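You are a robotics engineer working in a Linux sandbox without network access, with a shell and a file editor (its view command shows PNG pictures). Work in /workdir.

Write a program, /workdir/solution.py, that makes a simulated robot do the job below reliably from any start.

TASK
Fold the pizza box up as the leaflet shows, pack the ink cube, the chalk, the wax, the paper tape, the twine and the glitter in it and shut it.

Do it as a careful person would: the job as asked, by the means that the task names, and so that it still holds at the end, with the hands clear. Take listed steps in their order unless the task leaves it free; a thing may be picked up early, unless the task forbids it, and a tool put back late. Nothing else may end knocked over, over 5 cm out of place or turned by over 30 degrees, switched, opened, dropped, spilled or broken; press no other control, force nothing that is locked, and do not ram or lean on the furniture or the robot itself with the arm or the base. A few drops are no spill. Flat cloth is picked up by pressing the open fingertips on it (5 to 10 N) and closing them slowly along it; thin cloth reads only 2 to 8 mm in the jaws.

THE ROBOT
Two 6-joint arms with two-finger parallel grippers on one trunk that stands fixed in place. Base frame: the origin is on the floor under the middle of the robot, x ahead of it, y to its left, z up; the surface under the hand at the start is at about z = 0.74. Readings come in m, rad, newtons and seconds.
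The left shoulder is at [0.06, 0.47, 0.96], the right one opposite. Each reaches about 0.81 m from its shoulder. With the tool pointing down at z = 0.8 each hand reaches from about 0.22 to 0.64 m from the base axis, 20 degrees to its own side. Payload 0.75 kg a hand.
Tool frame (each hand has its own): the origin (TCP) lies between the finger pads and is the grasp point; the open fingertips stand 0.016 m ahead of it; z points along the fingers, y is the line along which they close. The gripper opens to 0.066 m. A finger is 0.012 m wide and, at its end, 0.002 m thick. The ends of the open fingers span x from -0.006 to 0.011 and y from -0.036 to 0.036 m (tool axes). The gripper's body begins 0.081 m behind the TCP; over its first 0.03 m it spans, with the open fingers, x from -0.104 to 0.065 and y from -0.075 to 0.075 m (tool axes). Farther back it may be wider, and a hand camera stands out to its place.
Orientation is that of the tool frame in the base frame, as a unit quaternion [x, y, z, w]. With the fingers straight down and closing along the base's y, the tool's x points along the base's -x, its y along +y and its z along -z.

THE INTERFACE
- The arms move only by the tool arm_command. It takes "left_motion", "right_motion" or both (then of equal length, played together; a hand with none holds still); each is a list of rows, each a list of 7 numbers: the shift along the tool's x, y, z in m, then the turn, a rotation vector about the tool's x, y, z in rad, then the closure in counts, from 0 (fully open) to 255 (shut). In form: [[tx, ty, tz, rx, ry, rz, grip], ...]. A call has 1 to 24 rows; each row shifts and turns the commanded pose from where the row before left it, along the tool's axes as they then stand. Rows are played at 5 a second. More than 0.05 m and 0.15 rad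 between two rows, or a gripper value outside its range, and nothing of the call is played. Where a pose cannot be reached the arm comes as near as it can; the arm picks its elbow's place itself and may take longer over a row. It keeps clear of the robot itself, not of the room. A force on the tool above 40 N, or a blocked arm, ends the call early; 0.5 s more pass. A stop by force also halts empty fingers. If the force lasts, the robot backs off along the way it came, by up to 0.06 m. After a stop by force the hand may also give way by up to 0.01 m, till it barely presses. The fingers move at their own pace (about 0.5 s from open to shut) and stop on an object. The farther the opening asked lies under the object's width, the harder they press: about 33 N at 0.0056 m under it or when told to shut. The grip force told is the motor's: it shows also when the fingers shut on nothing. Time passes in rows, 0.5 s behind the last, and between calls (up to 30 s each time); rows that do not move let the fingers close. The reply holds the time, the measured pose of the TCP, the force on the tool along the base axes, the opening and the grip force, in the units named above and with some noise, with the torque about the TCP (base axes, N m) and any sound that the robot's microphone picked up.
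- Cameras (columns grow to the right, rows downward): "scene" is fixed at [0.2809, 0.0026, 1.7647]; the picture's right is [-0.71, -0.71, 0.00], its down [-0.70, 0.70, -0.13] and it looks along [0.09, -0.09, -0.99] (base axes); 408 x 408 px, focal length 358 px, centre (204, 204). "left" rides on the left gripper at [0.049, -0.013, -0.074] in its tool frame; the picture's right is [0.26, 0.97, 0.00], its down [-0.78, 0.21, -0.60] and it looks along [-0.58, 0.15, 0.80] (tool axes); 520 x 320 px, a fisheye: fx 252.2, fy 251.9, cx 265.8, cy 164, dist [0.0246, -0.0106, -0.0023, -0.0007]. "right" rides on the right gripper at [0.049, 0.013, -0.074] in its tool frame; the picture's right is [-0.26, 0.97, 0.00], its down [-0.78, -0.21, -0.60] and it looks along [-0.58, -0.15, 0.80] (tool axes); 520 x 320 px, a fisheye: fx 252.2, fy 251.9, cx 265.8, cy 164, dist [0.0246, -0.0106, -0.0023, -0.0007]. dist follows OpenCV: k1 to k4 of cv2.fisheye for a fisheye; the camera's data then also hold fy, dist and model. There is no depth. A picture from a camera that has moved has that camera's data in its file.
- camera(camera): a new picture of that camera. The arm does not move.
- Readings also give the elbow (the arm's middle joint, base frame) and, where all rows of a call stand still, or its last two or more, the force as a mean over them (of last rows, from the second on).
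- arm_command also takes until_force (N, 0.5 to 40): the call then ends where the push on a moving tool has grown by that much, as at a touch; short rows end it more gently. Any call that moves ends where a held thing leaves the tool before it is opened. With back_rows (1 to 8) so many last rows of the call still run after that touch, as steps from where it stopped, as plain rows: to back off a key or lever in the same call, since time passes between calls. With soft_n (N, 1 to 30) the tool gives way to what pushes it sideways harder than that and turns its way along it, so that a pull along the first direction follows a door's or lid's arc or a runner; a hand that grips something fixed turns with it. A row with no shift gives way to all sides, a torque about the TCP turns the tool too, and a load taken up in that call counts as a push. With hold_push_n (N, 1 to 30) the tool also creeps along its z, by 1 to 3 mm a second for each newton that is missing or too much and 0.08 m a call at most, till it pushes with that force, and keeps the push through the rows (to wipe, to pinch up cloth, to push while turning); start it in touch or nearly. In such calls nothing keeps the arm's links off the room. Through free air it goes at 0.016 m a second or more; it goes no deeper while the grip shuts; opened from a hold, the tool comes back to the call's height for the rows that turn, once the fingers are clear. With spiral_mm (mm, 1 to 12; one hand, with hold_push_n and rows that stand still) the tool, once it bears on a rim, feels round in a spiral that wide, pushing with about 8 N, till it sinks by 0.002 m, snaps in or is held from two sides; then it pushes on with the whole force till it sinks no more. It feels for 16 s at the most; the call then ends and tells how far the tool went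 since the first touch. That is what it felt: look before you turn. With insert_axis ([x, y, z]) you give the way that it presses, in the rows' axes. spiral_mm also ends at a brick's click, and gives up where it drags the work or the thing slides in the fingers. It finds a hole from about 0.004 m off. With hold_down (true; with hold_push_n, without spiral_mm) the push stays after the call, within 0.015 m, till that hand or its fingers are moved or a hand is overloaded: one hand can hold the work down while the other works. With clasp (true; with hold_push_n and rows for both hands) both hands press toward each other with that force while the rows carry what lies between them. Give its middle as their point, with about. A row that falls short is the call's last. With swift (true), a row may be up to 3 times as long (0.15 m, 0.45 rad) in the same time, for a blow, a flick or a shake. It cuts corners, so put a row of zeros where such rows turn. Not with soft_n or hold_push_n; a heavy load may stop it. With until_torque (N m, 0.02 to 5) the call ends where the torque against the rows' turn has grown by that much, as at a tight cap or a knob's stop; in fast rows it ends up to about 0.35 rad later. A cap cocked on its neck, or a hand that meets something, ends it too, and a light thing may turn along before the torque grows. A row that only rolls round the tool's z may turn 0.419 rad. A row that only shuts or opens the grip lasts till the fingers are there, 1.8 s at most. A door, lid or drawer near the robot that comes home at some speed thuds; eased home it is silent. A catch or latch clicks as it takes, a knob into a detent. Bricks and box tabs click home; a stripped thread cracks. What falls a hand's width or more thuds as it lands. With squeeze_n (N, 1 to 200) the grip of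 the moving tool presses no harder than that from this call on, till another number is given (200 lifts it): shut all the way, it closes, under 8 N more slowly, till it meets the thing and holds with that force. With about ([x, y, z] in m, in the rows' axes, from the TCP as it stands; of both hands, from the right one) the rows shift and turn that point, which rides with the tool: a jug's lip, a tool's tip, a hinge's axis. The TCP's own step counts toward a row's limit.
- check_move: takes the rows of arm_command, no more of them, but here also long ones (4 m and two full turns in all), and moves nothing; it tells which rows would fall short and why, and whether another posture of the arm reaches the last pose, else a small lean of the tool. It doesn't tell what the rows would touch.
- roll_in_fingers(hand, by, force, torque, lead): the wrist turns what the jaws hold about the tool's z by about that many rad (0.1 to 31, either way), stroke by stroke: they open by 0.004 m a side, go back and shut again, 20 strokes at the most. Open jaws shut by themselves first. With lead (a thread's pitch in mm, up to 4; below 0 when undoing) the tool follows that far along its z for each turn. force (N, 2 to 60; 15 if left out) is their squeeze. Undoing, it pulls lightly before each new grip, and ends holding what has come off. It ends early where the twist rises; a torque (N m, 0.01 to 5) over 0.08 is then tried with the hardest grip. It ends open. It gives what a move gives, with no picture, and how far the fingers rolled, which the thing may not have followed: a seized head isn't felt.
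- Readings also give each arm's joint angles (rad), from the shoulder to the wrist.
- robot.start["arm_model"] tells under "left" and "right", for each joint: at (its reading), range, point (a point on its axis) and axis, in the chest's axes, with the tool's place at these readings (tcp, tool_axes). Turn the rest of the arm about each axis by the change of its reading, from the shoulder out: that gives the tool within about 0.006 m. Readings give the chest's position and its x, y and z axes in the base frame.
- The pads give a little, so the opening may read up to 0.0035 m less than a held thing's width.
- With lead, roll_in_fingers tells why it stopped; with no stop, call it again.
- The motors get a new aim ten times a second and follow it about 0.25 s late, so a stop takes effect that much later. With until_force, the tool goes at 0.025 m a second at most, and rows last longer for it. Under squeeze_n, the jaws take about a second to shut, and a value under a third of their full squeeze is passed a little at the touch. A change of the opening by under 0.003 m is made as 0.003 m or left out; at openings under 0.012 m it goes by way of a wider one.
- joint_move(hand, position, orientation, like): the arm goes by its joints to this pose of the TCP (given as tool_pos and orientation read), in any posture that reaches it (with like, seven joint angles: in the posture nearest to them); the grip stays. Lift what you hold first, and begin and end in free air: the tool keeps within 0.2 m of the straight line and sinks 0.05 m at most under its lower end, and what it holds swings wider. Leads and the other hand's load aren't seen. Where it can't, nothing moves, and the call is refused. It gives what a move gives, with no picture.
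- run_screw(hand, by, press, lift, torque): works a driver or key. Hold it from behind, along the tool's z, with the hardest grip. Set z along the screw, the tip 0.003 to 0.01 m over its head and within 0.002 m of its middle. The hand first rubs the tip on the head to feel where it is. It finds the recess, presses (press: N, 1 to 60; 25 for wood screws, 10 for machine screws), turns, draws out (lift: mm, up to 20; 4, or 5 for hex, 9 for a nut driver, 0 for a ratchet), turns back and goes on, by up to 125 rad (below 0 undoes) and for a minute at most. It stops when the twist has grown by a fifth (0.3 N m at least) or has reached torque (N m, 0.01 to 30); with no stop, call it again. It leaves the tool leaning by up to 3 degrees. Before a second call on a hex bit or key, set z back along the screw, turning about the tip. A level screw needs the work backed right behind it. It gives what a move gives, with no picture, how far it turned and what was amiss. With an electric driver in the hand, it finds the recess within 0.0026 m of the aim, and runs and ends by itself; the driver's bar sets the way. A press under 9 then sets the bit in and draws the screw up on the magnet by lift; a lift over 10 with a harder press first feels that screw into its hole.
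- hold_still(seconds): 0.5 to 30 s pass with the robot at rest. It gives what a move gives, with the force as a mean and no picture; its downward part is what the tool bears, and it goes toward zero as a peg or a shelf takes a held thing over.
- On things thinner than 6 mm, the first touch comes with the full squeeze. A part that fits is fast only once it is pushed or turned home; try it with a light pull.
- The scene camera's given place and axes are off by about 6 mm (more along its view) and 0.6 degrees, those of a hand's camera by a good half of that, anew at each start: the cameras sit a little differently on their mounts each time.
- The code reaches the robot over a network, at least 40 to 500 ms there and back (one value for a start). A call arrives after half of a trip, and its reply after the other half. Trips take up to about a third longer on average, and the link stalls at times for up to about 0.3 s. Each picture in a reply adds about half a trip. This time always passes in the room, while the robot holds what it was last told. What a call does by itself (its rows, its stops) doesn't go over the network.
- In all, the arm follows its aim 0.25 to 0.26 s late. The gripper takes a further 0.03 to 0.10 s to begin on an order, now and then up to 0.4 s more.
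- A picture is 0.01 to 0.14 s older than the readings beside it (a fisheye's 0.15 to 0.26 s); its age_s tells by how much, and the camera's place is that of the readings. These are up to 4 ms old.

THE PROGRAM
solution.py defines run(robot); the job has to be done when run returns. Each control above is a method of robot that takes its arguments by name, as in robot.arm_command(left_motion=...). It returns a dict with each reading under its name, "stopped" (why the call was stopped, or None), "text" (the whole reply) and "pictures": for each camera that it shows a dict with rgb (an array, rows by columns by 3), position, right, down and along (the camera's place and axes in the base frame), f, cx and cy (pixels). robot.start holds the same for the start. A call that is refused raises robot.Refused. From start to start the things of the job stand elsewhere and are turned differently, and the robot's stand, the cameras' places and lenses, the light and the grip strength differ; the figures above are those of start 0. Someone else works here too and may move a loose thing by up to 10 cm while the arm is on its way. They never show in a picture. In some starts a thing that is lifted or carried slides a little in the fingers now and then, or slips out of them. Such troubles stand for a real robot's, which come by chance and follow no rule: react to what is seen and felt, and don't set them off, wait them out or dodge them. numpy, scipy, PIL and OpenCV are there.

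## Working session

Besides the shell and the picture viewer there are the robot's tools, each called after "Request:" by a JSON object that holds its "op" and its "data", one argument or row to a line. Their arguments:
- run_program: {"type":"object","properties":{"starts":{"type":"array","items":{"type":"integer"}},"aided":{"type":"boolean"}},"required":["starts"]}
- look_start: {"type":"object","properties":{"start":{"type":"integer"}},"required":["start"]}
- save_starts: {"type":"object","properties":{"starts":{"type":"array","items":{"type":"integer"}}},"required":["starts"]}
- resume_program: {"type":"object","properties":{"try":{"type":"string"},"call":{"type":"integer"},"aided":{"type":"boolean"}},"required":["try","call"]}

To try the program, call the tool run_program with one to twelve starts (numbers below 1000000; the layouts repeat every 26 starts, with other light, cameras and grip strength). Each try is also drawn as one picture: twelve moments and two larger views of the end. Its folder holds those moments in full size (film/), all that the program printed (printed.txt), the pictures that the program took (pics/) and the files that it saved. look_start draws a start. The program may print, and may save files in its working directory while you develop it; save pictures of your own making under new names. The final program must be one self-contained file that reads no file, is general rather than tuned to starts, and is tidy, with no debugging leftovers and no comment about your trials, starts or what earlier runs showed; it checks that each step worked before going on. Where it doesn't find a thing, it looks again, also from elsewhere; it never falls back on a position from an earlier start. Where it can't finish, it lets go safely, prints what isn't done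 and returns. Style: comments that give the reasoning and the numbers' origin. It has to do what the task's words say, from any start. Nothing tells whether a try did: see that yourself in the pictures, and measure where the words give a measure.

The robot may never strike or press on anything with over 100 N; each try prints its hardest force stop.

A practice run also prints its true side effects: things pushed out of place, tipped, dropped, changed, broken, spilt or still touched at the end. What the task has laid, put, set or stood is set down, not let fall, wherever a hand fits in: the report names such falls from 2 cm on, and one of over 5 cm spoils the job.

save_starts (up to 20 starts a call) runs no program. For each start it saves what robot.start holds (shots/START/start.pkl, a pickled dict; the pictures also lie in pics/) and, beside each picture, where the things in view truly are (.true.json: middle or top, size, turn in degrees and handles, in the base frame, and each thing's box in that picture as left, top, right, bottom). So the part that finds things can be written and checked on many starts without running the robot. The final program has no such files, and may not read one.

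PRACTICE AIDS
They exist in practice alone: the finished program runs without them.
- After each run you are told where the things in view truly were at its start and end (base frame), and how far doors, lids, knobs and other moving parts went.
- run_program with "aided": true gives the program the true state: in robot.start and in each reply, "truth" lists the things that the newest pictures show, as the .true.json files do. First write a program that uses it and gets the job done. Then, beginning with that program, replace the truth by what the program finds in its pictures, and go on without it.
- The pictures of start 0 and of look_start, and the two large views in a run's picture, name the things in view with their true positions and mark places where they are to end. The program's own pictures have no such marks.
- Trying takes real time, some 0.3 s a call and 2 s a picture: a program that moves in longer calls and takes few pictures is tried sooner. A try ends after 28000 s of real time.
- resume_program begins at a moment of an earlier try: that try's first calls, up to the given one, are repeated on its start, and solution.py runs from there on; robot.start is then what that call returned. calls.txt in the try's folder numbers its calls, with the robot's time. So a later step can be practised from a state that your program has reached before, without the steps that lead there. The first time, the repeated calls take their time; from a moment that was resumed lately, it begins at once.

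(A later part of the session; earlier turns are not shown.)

```bash
cd /workdir && ls && wc -l src/*.py ex/*.py && cat mk.sh && cat src/10_geom.py src/20_arm.py
```

```text
__pycache__
an1.py
an2.py
an3.py
an4.py
an5.py
an6.py
an7.py
boxm.py
cam0.py
ex
fits.pkl
kin.py
last.sh
lay.py
lib0.py
mk.sh
mont.py
old
pics
runs
shots
solution.py
src
start0
t_ik.py
t_lay.py
t_plan.py
v
   68 src/10_geom.py
  150 src/20_arm.py
   83 src/25_hull.py
  148 src/30_box.py
  279 src/40_vision.py
   76 src/50_hands.py
  157 src/60_strokes.py
  130 src/70_job.py
  174 src/80_fold.py
  130 src/dbg.py
   18 ex/c0.py
   35 ex/e1.py
   28 ex/e2.py
   33 ex/e3.py
   24 ex/e4.py
   17 ex/f1.py
   10 ex/f2.py
   16 ex/f3.py
   12 ex/f4.py
   11 ex/f5.py
   22 ex/f6.py
   13 ex/f7.py
   22 ex/s1.py
 1656 total
#!/bin/bash
# usage: mk.sh experiment.py  -> solution.py
cd /workdir; cat src/[0-9]*.py src/dbg.py "$@" > solution.py; python3 -m py_compile solution.py
from collections import namedtuple
from functools import lru_cache
from itertools import product

import cv2
import numpy as np
from scipy.spatial.transform import Rotation

MM = 0.001
UP = np.array([0.0, 0.0, 1.0])
TABLE_Z = 0.74                       # from the robot's description


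class Failed(Exception):
    """A step could not be done."""


# ---------------------------------------------------------------- geometry

def turn(v):
    """Rotation matrix of a rotation vector."""
    angle = np.sqrt(v[0] * v[0] + v[1] * v[1] + v[2] * v[2])
    return turns(np.asarray(v) / angle, angle) if angle > 1e-12 else np.eye(3)


def turns(axis, angles):
    """Rotation matrices about one unit axis."""
    k = np.array([[0, -axis[2], axis[1]], [axis[2], 0, -axis[0]], [-axis[1], axis[0], 0]])
    angles = np.asarray(angles)[..., None, None]
    return np.eye(3) + np.sin(angles) * k + (1 - np.cos(angles)) * (k @ k)


def turn_of(R):
    return Rotation.from_matrix(R).as_rotvec()


def about(axis, degrees):
    return turns(axis, np.radians(degrees))


def unit(v):
    return np.asarray(v, float) / np.linalg.norm(v)


def wrap(angle, period=360.0):
    return (angle + period / 2) % period - period / 2


def bearing(v):
    """Compass direction of a vector: degrees from the base's x toward its y."""
    return np.degrees(np.arctan2(v[1], v[0]))


def toward(degrees):
    return np.array([np.cos(np.radians(degrees)), np.sin(np.radians(degrees)), 0.0])


def attitude(heading, lean, back):
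    """Tool axes for fingers that lean `lean` degrees from straight down, tips toward the compass direction
    `heading`. Stood upright again, the tool's back (-x, the side away from the camera) would face `back`."""
    return about(toward(heading - 90), lean) @ about(UP, back) @ np.diag([-1.0, 1.0, -1.0])


def block(low, high, step):
    """Points on the faces of an axis-aligned block."""
    ticks = [np.linspace(a, b, int(np.ceil((b - a) / step)) + 1) for a, b in zip(low, high)]
    points = np.stack(np.meshgrid(*ticks), -1).reshape(-1, 3)
    return points[((points == low) | (points == high)).any(1)]


# ---------------------------------------------------------------- arms

TIP = np.array([3.5, 0.0, 16.0]) * MM    # middle of the fingertips' edge in the tool frame
OPEN = 0.066
JOINTS = [0, 1, 3, 4, 5, 6]              # the third of the seven readings is a joint that does not exist
# The servo stops short of its aim by its friction and hangs below it by the arm's weight. Both were fitted to steps
# in free air: rad, and rad for each N m of weight, with three masses (kg) at the elbow, the wrist and the gripper.
MASSES = np.array([0.6, 0.8, 1.0])
FRICTION = np.array([2.4, 2.5, 4.0, 3.4, 4.0, 3.3]) * 1e-3
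FRICTION_BY_WEIGHT = np.array([0.0, 1.2, 0.8, 0.0, 0.0, 0.0]) * 1e-3
SAG_BY_WEIGHT = np.array([0.0, 2.1, 1.65, 0.0, 0.0, 0.0]) * 1e-3
STIFFNESS = np.array([80.0, 160.0, 120.0, 35.0, 40.0, 20.0])   # N m/rad, from pushes on the table

# Where the middle of the fingertips is to be, the tool's axes, the opening, and the force (N) to push with there.
Aim = namedtuple("Aim", "p R width push", defaults=[None])


class Chain:
    """Kinematics of one arm, from the model that the robot gives: a turret, two links and a ball wrist."""

    def __init__(self, model, chest, chest_axes):
        frame = np.array(chest_axes).T
        self.low, self.high = np.array(model["range"])[JOINTS].T
        self.points = np.array(model["point"])[JOINTS] @ frame.T + chest
        self.axes = np.array([frame @ unit(a) for a in np.array(model["axis"])[JOINTS]])
        self.tcp = frame @ model["tcp"] + chest
        self.tool = frame @ Rotation.from_matrix(np.array(model["tool_axes"]).T).as_matrix()
        self.tcp, self.tool, self.points, self.axes = self.links(-np.array(model["at"])[JOINTS], np.zeros(3))
        self.shoulder, elbow, wrist = self.points[[1, 2, 4]]
        self.wrist_in_tool = self.tool.T @ (wrist - self.tcp) - TIP
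        self.down = -np.sign(self.axes[0, 2]) * self.axes[0]
        self.ahead = np.cross(self.down, self.axes[1])
        # The two links as complex numbers in the arm's plane: real part outward, imaginary part downward.
        plane = self.ahead + 1j * self.down
        self.upper, self.fore = (elbow - self.shoulder) @ plane, (wrist - elbow) @ plane

    def links(self, q, point=TIP):
        """For joint angles (..., 6): a point of the tool, the tool's axes, and each joint's point and axis."""
        R, t, points, axes = np.broadcast_to(np.eye(3), q.shape[:-1] + (3, 3)), 0.0, [], []
        for i in range(6):
            points.append(R @ self.points[i] + t)
            axes.append(R @ self.axes[i])
            R = R @ turns(self.axes[i], q[..., i])
            t = points[i] - R @ self.points[i]
        tool = R @ self.tool
        return R @ self.tcp + t + tool @ point, tool, np.stack(points, -2), np.stack(axes, -2)

    def jacobian(self, q, point=TIP):
        p, _, points, axes = self.links(q, point)
        return np.cross(axes, p - points).T

    def weight(self, q):
        """The torque of the arm's own weight on each joint."""
        p, R, points, axes = self.links(q)
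        masses = np.array([points[2], points[4], p - 0.14 * R[:, 2]])
        carried = np.arange(6) < np.array([[2], [4], [6]])
        return -9.8 * MASSES @ (np.cross(axes, masses[:, None] - points)[..., 2] * carried)

    def solve(self, p, R):
        """Joint angles, elbow up and wrist bent down, for poses of the fingertips; and the room (m; 1 rad counts as
        0.1 m) that is left to the arm's reach, its joint limits and the straight wrist."""
        wrist = p + R @ self.wrist_in_tool - self.shoulder
        ahead, aside = wrist @ self.ahead, wrist @ np.cross(self.axes[0], self.ahead)
        target = np.hypot(ahead, aside) + 1j * (wrist @ self.down)
        a, b = abs(self.upper), abs(self.fore)
        bend = np.arccos(np.clip((abs(target) ** 2 - a * a - b * b) / (2 * a * b), -1, 1))
        q1, q3 = np.arctan2(aside, ahead), bend - np.angle(self.fore / self.upper)
        q2 = np.angle(target / (self.upper + self.fore * np.exp(1j * q3)))
        arm = turns(self.axes[0], q1) @ turns(self.axes[1], q2 + q3)
        basis = np.array([np.cross(self.axes[4], self.axes[3]), self.axes[4], self.axes[3]])
        M = basis @ np.swapaxes(arm, -1, -2) @ R @ self.tool.T @ basis.T
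        q = np.stack([q1, q2, q3, np.arctan2(M[..., 1, 2], M[..., 0, 2]), np.arccos(np.clip(M[..., 2, 2], -1, 1)),
                      np.arctan2(M[..., 2, 1], -M[..., 2, 0]) * np.sign(self.axes[5] @ self.axes[3])], -1)
        limits = np.minimum(np.minimum(q - self.low, self.high - q).min(-1) - 0.12, q[..., 4] - 0.2)
        return q, np.minimum(a + b - 0.008 - abs(target), 0.1 * limits)


class Arm:
    """One arm. Poses are those of the fingertips, as they truly lie."""

    def __init__(self, name, start):
        self.name = name
        self.side = 1 if name == "left" else -1
        self.chain = Chain(start["arm_model"][name], start["chest position"], start["chest axes"])
        self.offset = np.zeros(6)              # true joint angles minus their readings
        self.width = OPEN
        self.read(start)
        self.restart(self.q)

    def restart(self, q):
        self.wanted = q.copy()                 # the readings that the last aim asks for
        self.way = np.zeros(6)                 # which way each joint last moved
        self.command = self.drive(None)        # joint angles of the pose that the robot was last told
        self.in_step = False                   # whether those are known exactly

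    def drive(self, push):
        """The command that holds the wanted angles against weight and friction and pushes with a force."""
        weight = self.chain.weight(self.wanted)
        command = self.wanted - SAG_BY_WEIGHT * weight + self.way * (FRICTION + FRICTION_BY_WEIGHT * np.abs(weight))
        return command if push is None else command + self.chain.jacobian(self.wanted).T @ push / STIFFNESS

    def read(self, reply):
        q = np.array(reply[self.name + "_joint angles"])[JOINTS]
        # The joint readings are rounded to 1 mrad; the position reading is finer.
        at, J = self.chain.links(q, np.zeros(3))[0], self.chain.jacobian(q, np.zeros(3))
        self.q = q + J.T @ np.linalg.solve(J @ J.T + 0.02 * np.eye(3), reply[self.name + "_tool_pos"] - at)
        self.opening = reply[self.name + "_opening"]
        self.force = np.array(reply[self.name + "_wrist_force"])

    @property
    def now(self):
        return Aim(*self.chain.links(self.q + self.offset)[:2], self.opening)

    @property
    def goal(self):
        return Aim(*self.chain.links(self.wanted + self.offset)[:2], self.width)

    def solve(self, aims):
        """Joint angles for a list of aims and the least room that they leave."""
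        q, room = self.chain.solve(np.array([a.p for a in aims]), np.array([a.R for a in aims]))
        flips = len(q) > 1 and np.abs(np.diff(q, axis=0)).max() > 3.0       # a joint would pass its stop
        return q, -1.0 if flips else room.min()

    def commands(self, aims):
        """Joint commands and openings that make the soft joints follow the aims and push as they ask."""
        if aims[0].p is None:                  # stay, and only change the push
            return [(self.drive(aim.push), aim.width) for aim in aims]
        postures, room = self.solve(aims)
        if room < -0.007:
            raise Failed(f"the {self.name} hand cannot reach {np.round(aims[-1].p, 3)}")
        there, out = self.wanted, []
        for q, aim in zip(postures, aims):
            self.wanted, self.width = q - self.offset, aim.width
            moves = np.abs(self.wanted - there) > 0.001
            self.way = np.where(moves, np.sign(self.wanted - there), self.way)
            there = np.where(moves, self.wanted, there)
            out.append((self.drive(aim.push), aim.width))
        return out

    def step(self, command):
        """The shift and turn, in the tool's axes, from the last command to this one."""
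        p, R, _, _ = self.chain.links(np.array([self.command, command]), np.zeros(3))
        return R[0].T @ (p[1] - p[0]), turn_of(R[0].T @ R[1])

    def row(self, command, width):
        shift, rotation = self.step(command)
        self.command = command
        return [*map(float, shift), *map(float, rotation), int(round(255 * np.clip(1 - width / OPEN, 0, 1)))]
```

```bash
cd /workdir && cat src/25_hull.py src/30_box.py src/50_hands.py
```

```text
# ---------------------------------------------------------------- room

# The gripper's outline (mm; h is the height behind the fingertips), felt out with check_move at the base plate.
FINGER_H = np.array([0.0, 16, 36, 56, 66, 90]) * MM
FINGER_THICK = np.array([2.0, 8.5, 16.5, 24, 25.5, 28.5]) * MM
FINGER_FRONT = np.array([5.2, 8.5, 11.5, 17.5, 24.5, 28.5]) * MM
FINGER_BACK = np.array([5.2, 10.5, 18, 25.5, 29, 30]) * MM
# Rail, motor and wrist, hand camera, and the block on the tool's back: lowest and highest corner (x, y, h).
BODY = np.array([[(-32, -75, 92), (32, 75, 130)], [(-36, -36, 100), (36, 36, 250)],
                 [(25, -28, 88), (62, 28, 135)], [(-119, -26, 110), (-30, 26, 175)]]) * MM
BODY_POINTS = np.vstack([block(low, high, 0.035) for low, high in BODY])
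FOREARM = 0.04
# The base plate overhangs the table; the robot refuses to come nearer to it than this.
PLATE_X, PLATE_Z = 0.176, 0.837
PLATE_EDGE = np.array([(PLATE_X, y, PLATE_Z) for y in np.arange(-0.5, 0.5, 0.008)])
FLIP = np.array([1, 1, -1])


@lru_cache(maxsize=200)
def finger_points(width, height=FINGER_H[-1], count=10):
    """Points on the fingers' edges up to this height behind their tips (tool axes, from the middle of the tips)."""
    h = np.linspace(0, height, count)
    xs = (np.interp(h, FINGER_H, FINGER_FRONT), -np.interp(h, FINGER_H, FINGER_BACK))
    ys = (width / 2 + 0 * h, width / 2 + np.interp(h, FINGER_H, FINGER_THICK))
    return np.vstack([np.c_[x, side * y, -h] for x, y, side in product(xs, ys, (1, -1))])


def hand_points(aim):
    return aim.p + np.vstack([finger_points(aim.width), BODY_POINTS * FLIP]) @ aim.R.T


def arm_points(arm, aims):
    """Points on the hand and the forearm at these aims."""
    joints = arm.chain.links(arm.solve(aims)[0])[2]
    ring = np.vstack([np.eye(3), -np.eye(3)]) * FOREARM
    forearm = [j[4] + (j[2] - j[4]) * s + ring for j in joints for s in np.linspace(0, 0.6, 6)]
    return np.vstack([hand_points(aim) for aim in aims] + forearm)


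def hand_gap(aim, points):
    """About how far the nearest of the points stays from the hand; below 0 inside it."""
    local = (points - aim.p) @ aim.R * FLIP
    local = local[(np.abs(local - [-0.03, 0, 0.125]) < [0.13, 0.115, 0.165]).all(1)]
    if not len(local):
        return 0.04
    x, y, h = local[:, 0], np.abs(local[:, 1]) - aim.width / 2, local[:, 2]
    finger = np.max([x - np.interp(h, FINGER_H, FINGER_FRONT), -x - np.interp(h, FINGER_H, FINGER_BACK),
                     -y, y - np.interp(h, FINGER_H, FINGER_THICK), -h, h - FINGER_H[-1]], 0)
    body = np.maximum(BODY[:, 0, None] - local, local - BODY[:, 1, None]).max(-1)
    return min(finger.min(), body.min(), 0.04)


def crowding(arm, aims, obstacles, far):
    """How tight it gets for an arm along the aims: 0 with all the room it wants, over 3 where it would touch or not
    reach. Obstacles are pairs of points and the room wanted to them; the leaflet leans back from x = far."""
    postures, room = arm.solve(aims)
    if room < 0:
        return 10 - 100 * room
    own = np.array([hand_points(aim) for aim in aims])
    x, z = own[..., 0], own[..., 2]
    shares = [room / 0.015, np.maximum(x - PLATE_X, z - PLATE_Z).min() / 0.008,
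              (far + 0.25 * (z - TABLE_Z) - x).min() / 0.01, (z[:, -len(BODY_POINTS):].min() - TABLE_Z) / 0.02]
    joints = arm.chain.links(postures)[2]
    for points, wanted in [(PLATE_EDGE, 0.008)] + obstacles:
        gap = min(hand_gap(aim, points) for aim in aims)
        high = points[points[:, 2] > TABLE_Z + 0.06]
        for elbow, wrist in joints[:, [2, 4]] if len(high) else []:
            along = np.clip((high - wrist) @ (elbow - wrist) / np.sum((elbow - wrist) ** 2), 0, 1)
            gap = min(gap, np.linalg.norm(high - wrist - np.outer(along, elbow - wrist), axis=1).min() - FOREARM)
        shares.append(gap / wanted)
    return np.sum(np.maximum(0, 1 - np.array(shares)) ** 2) + 2 * (min(shares) < 0)


def cheapest(options, cost, count=1):
    """The best few (total, option) of pairs (price, option), where cost(option) >= 0 adds to the price."""
    best = []
    for price, option in sorted(options, key=lambda pair: pair[0]):
        if len(best) == count and price >= best[-1][0]:
            break
        best = sorted(best + [(price + cost(option), option)], key=lambda pair: pair[0])[:count]
    return best


# ---------------------------------------------------------------- the box

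# The blank in its own frame (mm): origin in the middle of the floor panel, x toward the lid, y to the left.
# Measured from pictures of the flat blank. "+" is the left part of a pair, "-" the right one.
CARD = 3 * MM
HALF_X, HALF_Y, WALL = 69.0, 86.5, 39.0


def _both(half):
    return half + _mirror(half)


def _mirror(outline):
    return [(x, -y) for x, y in outline[::-1]]


def _panels():
    """Name: (parent, a point of the crease, its axis, outline)."""
    panels = {"floor": (None, None, None, _both([(-69, 86.5), (69, 86.5)])),
              "front": ("floor", (-69, 0), (0, 1), _both([(-108, 86), (-69, 86)])),
              "top": ("front", (-108, 0), (0, 1), _both([(-115, 84), (-108, 84)])),
              "inner": ("top", (-115, 0), (0, 1),
                        _both([(-152, 31), (-155, 33), (-155, 63), (-152, 65), (-152, 81), (-115, 84)])),
              "back": ("floor", (69, 0), (0, -1), _both([(69, 86), (108, 86)])),
              "lid": ("back", (108, 0), (0, -1), _both([(108, 82.5), (237, 82.5)])),
              "flap": ("lid", (237, 0), (0, -1), _both([(237, 76), (268, 66)]))}
    for sign, mark, shape in ((1, "+", list), (-1, "-", _mirror)):
        panels["side" + mark] = ("floor", (0, sign * 86.5), (sign, 0),
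                                 shape([(-65.5, 86.5), (65.5, 86.5), (65.5, 125.5), (-65.5, 125.5)]))
        panels["front ear" + mark] = ("side" + mark, (-65.5, 0), (0, 1),
                                      shape([(-65.5, 90), (-65.5, 124), (-94, 124), (-116, 114), (-116, 90)]))
        panels["back ear" + mark] = ("side" + mark, (65.5, 0), (0, -1),
                                     shape([(65.5, 90), (112.5, 90), (112.5, 114), (93, 124), (65.5, 124)]))
        panels["wing" + mark] = ("lid", (0, sign * 82.5), (sign, 0),
                                 shape([(115, 82.5), (230, 82.5), (218, 113.5), (150, 113.5), (131, 102), (120, 92)]))
    return panels


PANELS = _panels()
NAMES = list(PANELS)
CREASES = NAMES[1:]


def panel_frames(angles):
    """Where each panel lies in the box frame (z = 0 in the middle of the floor's card) at these crease angles."""
    frames = {"floor": (np.eye(3), np.zeros(3))}
    for name in CREASES:
        parent, point, axis, _ = PANELS[name]
        r = turn(np.radians(angles[name]) * np.array([*axis, 0.0]))
        c = np.array([*point, 0.0]) * MM
        R, t = frames[parent]
        frames[name] = (R @ r, t + R @ (c - r @ c))
    return frames


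def _along_outline(name, step, phase):
    """Points on a panel's outline and the outline's direction there."""
    corners = np.array([(*c, 0.0) for c in PANELS[name][3]])
    points, ways = [], []
    for a, b in zip(corners, np.roll(corners, -1, 0)):
        count = max(1, int(np.linalg.norm(b - a) / step))
        for s in (np.arange(count) + phase) / count:
            points.append((a + (b - a) * s) * MM)
            ways.append(unit(b - a))
    return np.array(points), np.array(ways)


def _over_face(name):
    """Points all over a panel."""
    corners = np.float32(PANELS[name][3])
    grid = product(*(np.arange(a, b, 10) for a, b in zip(corners.min(0), corners.max(0))))
    inside = [(x * MM, y * MM, 0) for x, y in grid if cv2.pointPolygonTest(corners, (x, y), True) > 4]
    return np.vstack([_along_outline(name, 5, 0.0)[0], np.reshape(inside, (-1, 3))])


def carried_by(name):
    """A panel and all that hang on it."""
    return [name] + [part for child in CREASES if PANELS[child][0] == name for part in carried_by(child)]


FACES = {name: _over_face(name) for name in NAMES}
RINGS = {name: _along_outline(name, 10, 0.0)[0] for name in NAMES}
_rims = [_along_outline(name, 4, 0.5) for name in NAMES]
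RIM_POINTS = np.vstack([points for points, _ in _rims])
RIM_WAYS = np.vstack([ways for _, ways in _rims])
RIM_PANEL = np.concatenate([np.full(len(points), i) for i, (points, _) in enumerate(_rims)])


class Box:
    """The box as it is believed to lie: pose of its floor and crease angles in degrees."""

    def __init__(self, origin, axes, angles):
        self.origin, self.axes, self.angles = origin, axes, angles
        frames = panel_frames(angles)
        self.turns = np.array([axes @ frames[name][0] for name in NAMES])
        self.shifts = np.array([axes @ frames[name][1] + origin for name in NAMES])

    def place(self, points, panels):
        """Points of the flat blank, each on its panel, in the base frame."""
        return np.einsum("nij,nj->ni", self.turns[panels], points) + self.shifts[panels]

    def on(self, name, points):
        i = NAMES.index(name)
        return np.asarray(points) @ self.turns[i].T + self.shifts[i]

    def bent(self, changes):
        return Box(self.origin, self.axes, {**self.angles, **changes})

    def standing(self, names=NAMES):
        """Points on these panels that stand off the table."""
        points = np.vstack([self.on(name, FACES[name]) for name in names])
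        return points[points[:, 2] > TABLE_Z + 2 * CARD]

    def at(self, x, y, z):
        """A point given in mm in the box frame, z counted from the table."""
        return self.origin + self.axes @ np.array([x * MM, y * MM, z * MM - CARD / 2])

    def local(self, p):
        return ((np.asarray(p) - self.origin) @ self.axes + [0, 0, CARD / 2]) / MM

    @property
    def yaw(self):
        return np.degrees(np.arctan2(self.axes[1, 0], self.axes[0, 0]))


class Crease:
    """A crease's own axes: along it, out over its flap as that lay flat, and up from the panel it hangs on."""

    def __init__(self, box, name):
        parent, point, axis, _ = PANELS[name]
        frame = box.turns[NAMES.index(parent)]
        self.origin = box.on(parent, np.array([*point, 0]) * MM)
        self.axis, self.along, self.up = frame @ [*axis, 0], frame @ np.abs([*axis, 0]), frame[:, 2]
        self.out = np.cross(self.up, self.axis)

    def way(self, degrees):
        return np.cos(np.radians(degrees)) * self.out + np.sin(np.radians(degrees)) * self.up

    def face(self, station, radius, degrees):
        """A point on the flap's outer face (mm along the crease and away from it) at this angle."""
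        return self.origin + (station * self.along + radius * self.way(degrees)) * MM + self.way(degrees - 90) * CARD / 2

    def angle(self, point):
        """The flap's angle when its outer face passes through the point."""
        u, v = (point - self.origin) @ self.out, (point - self.origin) @ self.up
        return wrap(np.degrees(np.arctan2(v, u) + np.arcsin(min(1, CARD / 2 / np.hypot(u, v)))) - 90) + 90


# ---------------------------------------------------------------- moving

def line(start, end, step=0.03):
    """Aims on the straight way from one aim to another, the last included."""
    rotation = turn_of(end.R @ start.R.T)
    count = int(max(np.linalg.norm(end.p - start.p) / step, np.linalg.norm(rotation) / 0.12)) + 1
    return [Aim(start.p + (end.p - start.p) * s, turn(rotation * s) @ start.R,
                start.width + (end.width - start.width) * s, end.push) for s in np.arange(1, count + 1) / count]


def swing(arm, start, end):
    """Aims on the way that turns each joint evenly from one aim to another."""
    (a, b), _ = arm.chain.solve(np.array([start.p, end.p]), np.array([start.R, end.R]))
    count = int(np.abs(b - a).max() / 0.11) + 1
    places, axes, _, _ = arm.chain.links(np.linspace(a, b, count + 1)[1:])
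    return [Aim(p, R, end.width) for p, R in zip(places, axes)]


def raised(aim, height):
    return Aim(aim.p + UP * height, aim.R, aim.width)


class Hands:
    """Both arms and the robot that moves them."""

    def __init__(self, robot):
        self.robot = robot
        self.arms = {name: Arm(name, robot.start) for name in ("left", "right")}
        self.left, self.right = self.arms["left"], self.arms["right"]
        self.heard = ""

    def other(self, arm):
        return self.right if arm is self.left else self.left

    def take(self, reply):
        for arm in self.arms.values():
            arm.read(reply)
        return reply

    def jump(self, arm, aim):
        """Go to an aim in free air by the robot's own planner. This also sets the command to a known pose."""
        arm.restart(arm.solve([aim])[0][0] - arm.offset)
        at, axes, _, _ = arm.chain.links(arm.command, np.zeros(3))
        self.take(self.robot.joint_move(hand=arm.name, position=at.tolist(),
                                        orientation=Rotation.from_matrix(axes).as_quat().tolist(),
                                        like=np.insert(arm.command, 2, 0.0).tolist()))
        arm.in_step = True

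    def follow(self, paths, rest=0, **options):
        """Play a list of aims for one or both arms together, one a row, then `rest` rows that stand still."""
        commands = {arm: arm.commands(aims) for arm, aims in paths.items()}
        rows = {arm: [] for arm in paths}
        for i in range(max(map(len, commands.values())) + rest):
            due = {arm: c[min(i, len(c) - 1)] for arm, c in commands.items()}
            sizes = [np.linalg.norm(arm.step(q), axis=1) / [0.045, 0.135] for arm, (q, _) in due.items()]
            for left in range(int(np.max(sizes)) + 1, 0, -1):
                for arm, (q, width) in due.items():
                    rows[arm].append(arm.row(arm.command + (q - arm.command) / left, width))
        for i in range(0, max(map(len, rows.values())), 24):
            motions = {arm.name + "_motion": r[i:i + 24] for arm, r in rows.items()}
            reply = self.take(self.robot.arm_command(**motions, **options))
            if reply["stopped"] or "out of reach" in reply["text"]:
                # The robot has dropped its command and starts anew from about where the hands are.
                for arm in paths:
                    arm.restart(arm.q)
                raise Failed(f"the move was stopped: {reply['stopped'] or 'out of reach'}")
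        return reply

    def move(self, arm, *aims, step=0.03, **options):
        """Go straight from aim to aim."""
        return self.follow({arm: sum((line(a, b, step) for a, b in zip((arm.goal, *aims), aims)), [])}, **options)

    def picture(self, camera):
        return self.robot.camera(camera=camera)["pictures"][camera]
```

```bash
cd /workdir && cat src/60_strokes.py src/70_job.py
```

```text
# ---------------------------------------------------------------- strokes

TIP_HALF = 5.2 * MM                  # half the width of a fingertip's edge


def astride(crease, lean, sideways, flip):
    """Tool axes with one finger beyond the other as seen from the crease. The tips lean toward the crease by `lean`
    and along it by `sideways` degrees; `flip` (1 or -1) picks the side on which the camera rides."""
    y = flip * crease.out
    upright = np.array([np.cross(y, -crease.up), y, -crease.up]).T
    return about(crease.axis, -lean) @ about(crease.out, sideways) @ upright


def one_finger(crease, R, width, tip, outer=1, push=None):
    """The aim that puts the lowest part of the outer (1) or inner (-1) fingertip's pad at a point."""
    finger = R[:, 1] * np.sign(R[:, 1] @ crease.out) * outer * width / 2
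    corner = -R[:, 0] * TIP_HALF * np.clip(R[:, 0] @ crease.up / 0.1, -1, 1)
    return Aim(tip - finger - corner, R, width, push)


class FlapStroke:
    """Raises a flap that lies on the table and bends it over, with the pad of one open finger. No fingertip gets under
    card that lies flat: the pad first lifts the cut edge by friction till the crease keeps a little of the bend."""

    LEAN = 6            # degrees; with 25 the edge slips off the pad
    LIFT = 22           # degrees; some 8 of them stay

    def __init__(self, name, length, radius, station, sideways, flip):
        """The flap's length from its crease, the radius at which the finger ends up pushing, and its place along
        the crease (all mm)."""
        self.name, self.length, self.radius = name, length, radius - abs(sideways) / 15
        self.station, self.sideways, self.flip = station, sideways, flip
        self.touches = carried_by(name)

    def hand(self, crease, degrees, tip, push):
        """The idle finger stays over the card; as the flap rises it can come in and make room for the other hand."""
        width = np.interp(degrees, [40, 80], [OPEN, 0.024])
        return one_finger(crease, astride(crease, self.LEAN, self.sideways, self.flip), width, tip, push=push)

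    def on_edge(self, box, degrees, force=0.0, off=0.0):
        """The fingertip against the cut edge, or `off` metres clear of it, pushing toward the crease."""
        crease = Crease(box, self.name)
        way = crease.way(degrees)
        return self.hand(crease, degrees, crease.face(self.station, self.length, degrees) + off * way, -force * way)

    def behind(self, box, degrees, force=0.0, off=0.0):
        """The finger behind the flap. Its edge slides up the pad as it rises; past upright the tip pushes its face."""
        crease = Crease(box, self.name)
        edge = crease.face(self.station, self.length, degrees)
        depth = min(np.interp(degrees, [35, 75], [8, self.length - self.radius]) * MM, edge[2] - TABLE_Z)
        inward = crease.way(max(degrees, 90) + 90)
        tip = edge - depth * crease.way(max(degrees, 90 - self.LEAN)) - off * inward
        return self.hand(crease, degrees, tip, force * inward)

    def tip(self, box, now):
        """Where the fingertip truly is: the flap's angle by that, and the distance from the crease in mm."""
        crease = Crease(box, self.name)
        tip = now.p - one_finger(crease, now.R, now.width, np.zeros(3)).p
        return crease.angle(tip), np.linalg.norm(np.cross(tip - crease.origin, crease.axis)) / MM

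    def lifted(self, box, now):
        """While lifting: the flap's angle by the fingertip's height, and how far (m) that has run on toward the crease."""
        crease = Crease(box, self.name)
        tip = now.p - one_finger(crease, now.R, now.width, np.zeros(3)).p - crease.origin
        angle = np.arcsin(np.clip((tip @ crease.up + 0.0005) / (self.length * MM), -1, 1))
        return np.degrees(angle), self.length * MM * np.cos(angle) - tip @ crease.out

    def hold_spots(self):
        """Where to hold the box, with a price. Off the line of the push the box turns, far from the crease it tips."""
        parent, point, axis, _ = PANELS[self.name]
        along, inward = np.abs(axis), np.array([axis[1], -axis[0]])
        return [(abs(aside) / 80 + (deep - 70) / 200, parent, point + (self.station + aside) * along + deep * inward)
                for aside in (0, -15, 15, -30, 30) for deep in (70, 85, 100, 115)]

    def outline(self, box, end):
        """A few aims that span the room the stroke needs."""
        start = self.behind(box, box.angles[self.name], off=0.004)
        return [raised(start, 0.04), start] + [self.behind(box, a) for a in np.linspace(45, end, 4)]


class EarStroke:
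    """Pinches an ear and turns it about its crease. A mere push would tip the limp side over instead, till the ear's
    corner digs into the floor."""

    RADIUS, HEIGHT = 35, 23              # mm of the fingertips from the ear's crease and from the side's

    def __init__(self, name, upright, flip):
        """The side is kept at `upright` degrees meanwhile: the more it leans out, the farther the hand reaches."""
        self.name, self.upright, self.flip = name, upright, flip
        self.side, self.sign = PANELS[name][0], 1 if name[-1] == "+" else -1
        self.touches = [name, self.side]

    def aim(self, box, degrees, width=0.0):
        crease = Crease(box.bent({self.side: self.upright}), self.name)
        y, z = self.flip * crease.way(degrees + 90), -self.sign * crease.along
        tip = crease.origin + (self.RADIUS * crease.way(degrees) - (HALF_Y + self.HEIGHT) * z) * MM
        return Aim(tip, np.array([np.cross(y, z), y, z]).T, width)

    def hold_spots(self):
        return [(abs(x) / 300 + y / 500, "floor", (x, -self.sign * y)) for x in (0, -25, 25) for y in (0, 20, 40)]

    def outline(self, box, end):
        start = self.aim(box, box.angles[self.name], OPEN)
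        return [raised(start, 0.04), start._replace(width=0.04)] + [self.aim(box, a) for a in np.linspace(30, end, 5)]


class FrontStroke(FlapStroke):
    """Raises the front wall, then pinches the inner wall and breaks the crease of the wall top. While this is
    fresh, a push on the inner wall would tip the whole wall into the box."""

    LIFT = 25

    def __init__(self, station, sideways, flip):
        super().__init__("front", 83, 45, station, sideways, flip)

    def pinch(self, box, wall, bend, width=0.0):
        """The pads reach down over the inner wall's crease, or else that one would give."""
        top = Crease(box.bent({"front": wall}), "top")
        height = 2 * MM + TIP_HALF * abs(np.sin(np.radians(self.sideways)))
        tip = top.origin + self.station * MM * top.along + height * top.way(bend)
        return Aim(tip, astride(Crease(box, "front"), 90 - wall - bend, self.sideways, self.flip), width)

    def outline(self, box, end):
        return super().outline(box, end) + [self.pinch(box, 25, 85), self.pinch(box, 70, 45, 0.04)]


class RollStroke:
    """Rolls the wall top and the inner wall over. One fingertip bends them while the other comes down outside the
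    front wall, so that in the end the doubled wall stands between the pads."""

    name, touches = "front", carried_by("front") + ["front ear+", "front ear-"]

    def __init__(self, station, sideways, flip):
        self.station, self.sideways, self.flip = station, sideways, flip

    def aim(self, box, wall, bend, force=None, off=0.0):
        """The hand with the front wall at `wall` degrees and the inner wall bent by `bend` against it."""
        crease = Crease(box, "front")
        top = min(90, bend * 0.6)
        inner = Crease(box.bent({"front": wall, "top": top}), "inner")
        outward = inner.way(bend - top - 90)
        # Leaning, the outer finger reaches lower than the inner one.
        R = astride(crease, np.interp(bend, [100, 140], [25, 0]), self.sideways, self.flip)
        radius = np.interp(bend, [100, 140], [22, 27]) - abs(self.sideways) / 15
        tip = inner.face(self.station, radius, bend - top) + (off + np.interp(bend, [60, 120], [0.002, 0])) * outward
        width = (crease.origin - tip) @ crease.out + CARD / 2 + np.interp(bend, [80, 100], [0.012, 0])
        width = np.clip(width * np.interp(bend, [55, 80], [0, 1]) / abs(R[:, 1] @ crease.out), 0, OPEN)
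        return one_finger(crease, R, width, tip, outer=-1, push=None if force is None else -force * outward)

    def hold_spots(self):
        return [(abs(y - self.station) / 300 + x / 300, "floor", (x, y)) for x in (0, 20, 40) for y in range(-60, 61, 20)]

    def outline(self, box, end):
        start = self.aim(box, box.angles["front"], box.angles["top"] + box.angles["inner"], off=0.01)
        return [raised(start, 0.04), start] + [self.aim(box, 90, bend) for bend in (85, 120, 170)]


# ---------------------------------------------------------------- the job

SAFE = 0.012                         # room that a hand wants to things that it is not to touch


class Workshop:
    """What the robot knows of the table, and the moves that all steps share."""

    HOLD = 15.0                      # N

    def __init__(self, robot):
        self.hands = Hands(robot)
        self.estimate = Estimate(self.hands.arms)
        self.clutter = []                # obstacles beside the box
        self.far = 0.645                 # the leaflet's foot
        self.holding = {}                # arm: the panel that it presses down

    @property
    def box(self):
        return self.estimate.box()

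    def obstacles(self, box=None, without=()):
        names = [name for name in NAMES if name not in without]
        return self.clutter + [((box or self.box).standing(names), 0.008)]

    def home(self, arm):
        return Aim(np.array([0.3, arm.side * 0.47, 0.95]), attitude(0, 0, 0), OPEN)

    def travel(self, arm, end):
        """Bring a hand through free air to an aim, clear of the box and of the other arm."""
        other = self.hands.other(arm)
        obstacles = self.obstacles() + [(arm_points(other, [other.goal]), 0.02)]
        start = arm.goal

        def route(height, by_home):
            stops = [raised(a, max(0, TABLE_Z + height - a.p[2])) for a in (start, end)]
            stops[1:1] = [self.home(arm)] * by_home
            middle = sum((swing(arm, a, b._replace(width=end.width)) for a, b in zip(stops, stops[1:])), [])
            return line(start, stops[0]) + middle + line(stops[-1], end)

        options = [(height + 0.3 * by_home, (height, by_home)) for height in (0, 0.08, 0.14, 0.22) for by_home in (0, 1)]
        (total, choice), = cheapest(options, lambda o: crowding(arm, route(*o)[::2], obstacles, self.far))
        if total > 3:
            raise Failed(f"no free way for the {arm.name} hand")
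        self.hands.follow({arm: route(*choice)}, rest=1)
        if not arm.in_step:
            self.hands.jump(arm, end)
        self.estimate.drift(arm)

    def look(self, arm):
        """Refine the belief by a picture from a hand that stands still."""
        picture = self.hands.picture(arm.name)
        if arm.opening > OPEN - 0.001:
            self.estimate.see_fingers(arm.name, picture)
        return self.estimate.see_box(arm.name, picture)

    # -- holding the box down

    def hold_options(self, arm, spots):
        """Shut fingertips on a panel, leaning away from the other hand."""
        box, options = self.box, []
        for price, panel, spot in spots:
            if cv2.pointPolygonTest(np.float32(PANELS[panel][3]), tuple(map(float, spot)), True) < 12:
                continue
            away = bearing(box.at(*spot, 3) - arm.chain.shoulder)
            for lean, swerve, roll in product((22, 32, 42), (-40, -20, 0, 20, 40), (0, 90, -90)):
                R = attitude(away + swerve, lean, away + swerve + roll)
                options.append((price + lean / 400 + abs(swerve) / 1000 + abs(roll) / 2000, (panel, tuple(spot), R)))
        return options

    def hold_aims(self, hold):
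        _, spot, R = hold
        sunk = (finger_points(0.0) @ R.T)[:, 2].min()
        aim = Aim(self.box.at(*spot, 3) - UP * sunk, R, 0.0)
        return [Aim(aim.p - R[:, 2] * 0.06, R, 0.0), aim]

    def hold(self, arm, hold):
        if self.holding.get(arm) is hold:
            return
        self.let_go(arm)
        self.travel(arm, self.hold_aims(hold)[0])
        self.look(arm)
        aim = self.hold_aims(hold)[1]
        near = line(arm.goal, raised(aim, 0.006))
        self.holding[arm] = hold
        self.hands.follow({arm: near + line(near[-1], aim, 0.003)
                           + [aim._replace(push=-UP * self.HOLD * s) for s in (0.3, 0.6, 1)]})
        arm.way[:] = 0                   # from here on the joints' friction helps to hold the box, whichever way

    def push(self, arm, aims, **options):
        """Play aims that push on the box, while the hand that holds it down pushes back along the table."""
        other, paths = self.hands.other(arm), {arm: aims}
        if other in self.holding:
            pushes = [np.zeros(3) if aim.push is None else aim.push for aim in aims]
            paths[other] = [Aim(None, None, 0.0, -UP * self.HOLD - 0.8 * push * [1, 1, 0]) for push in pushes]
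        return self.hands.follow(paths, **options)

    def let_go(self, arm):
        if self.holding.pop(arm, None):
            aim = arm.goal
            self.hands.follow({arm: [raised(aim, 0.003), raised(aim, 0.008)]
                               + line(raised(aim, 0.008), Aim(aim.p - aim.R[:, 2] * 0.06, aim.R, aim.width))})

    def park(self, arm):
        self.let_go(arm)
        self.travel(arm, self.home(arm))

    def plan(self, arm, strokes, end):
        """The stroke for one hand and the hold for the other that leave the most room."""
        box, other, name = self.box, self.hands.other(arm), strokes[0][1].name
        still = self.obstacles(without=strokes[0][1].touches)
        swept = np.vstack([box.bent({name: a}).standing(carried_by(name)) for a in np.linspace(box.angles[name], end, 5)])
        plans = []
        for total, stroke in cheapest(strokes, lambda s: crowding(arm, s.outline(box, end), still, self.far), 6):
            if plans and total >= min(plan[0] for plan in plans):
                break
            holds = self.hold_options(other, stroke.hold_spots())
            if other in self.holding:             # staying where it is saves the other hand a trip
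                panel, spot, _ = self.holding[other]
                holds += [(price + np.linalg.norm(np.subtract(place, spot)) / 80, self.holding[other])
                          for price, parent, place in stroke.hold_spots() if parent == panel]
            busy = self.obstacles() + [(swept, 0.008), (arm_points(arm, stroke.outline(box, end)), 0.025)]
            (more, hold), = cheapest(holds, lambda h: crowding(other, self.hold_aims(h), busy, self.far))
            plans.append((total + more, stroke, hold))
        best = min(plans, key=lambda plan: plan[0])
        if best[0] > 3:
            raise Failed(f"no room to fold the {name} {best[0]:.1f}")
        return best
```

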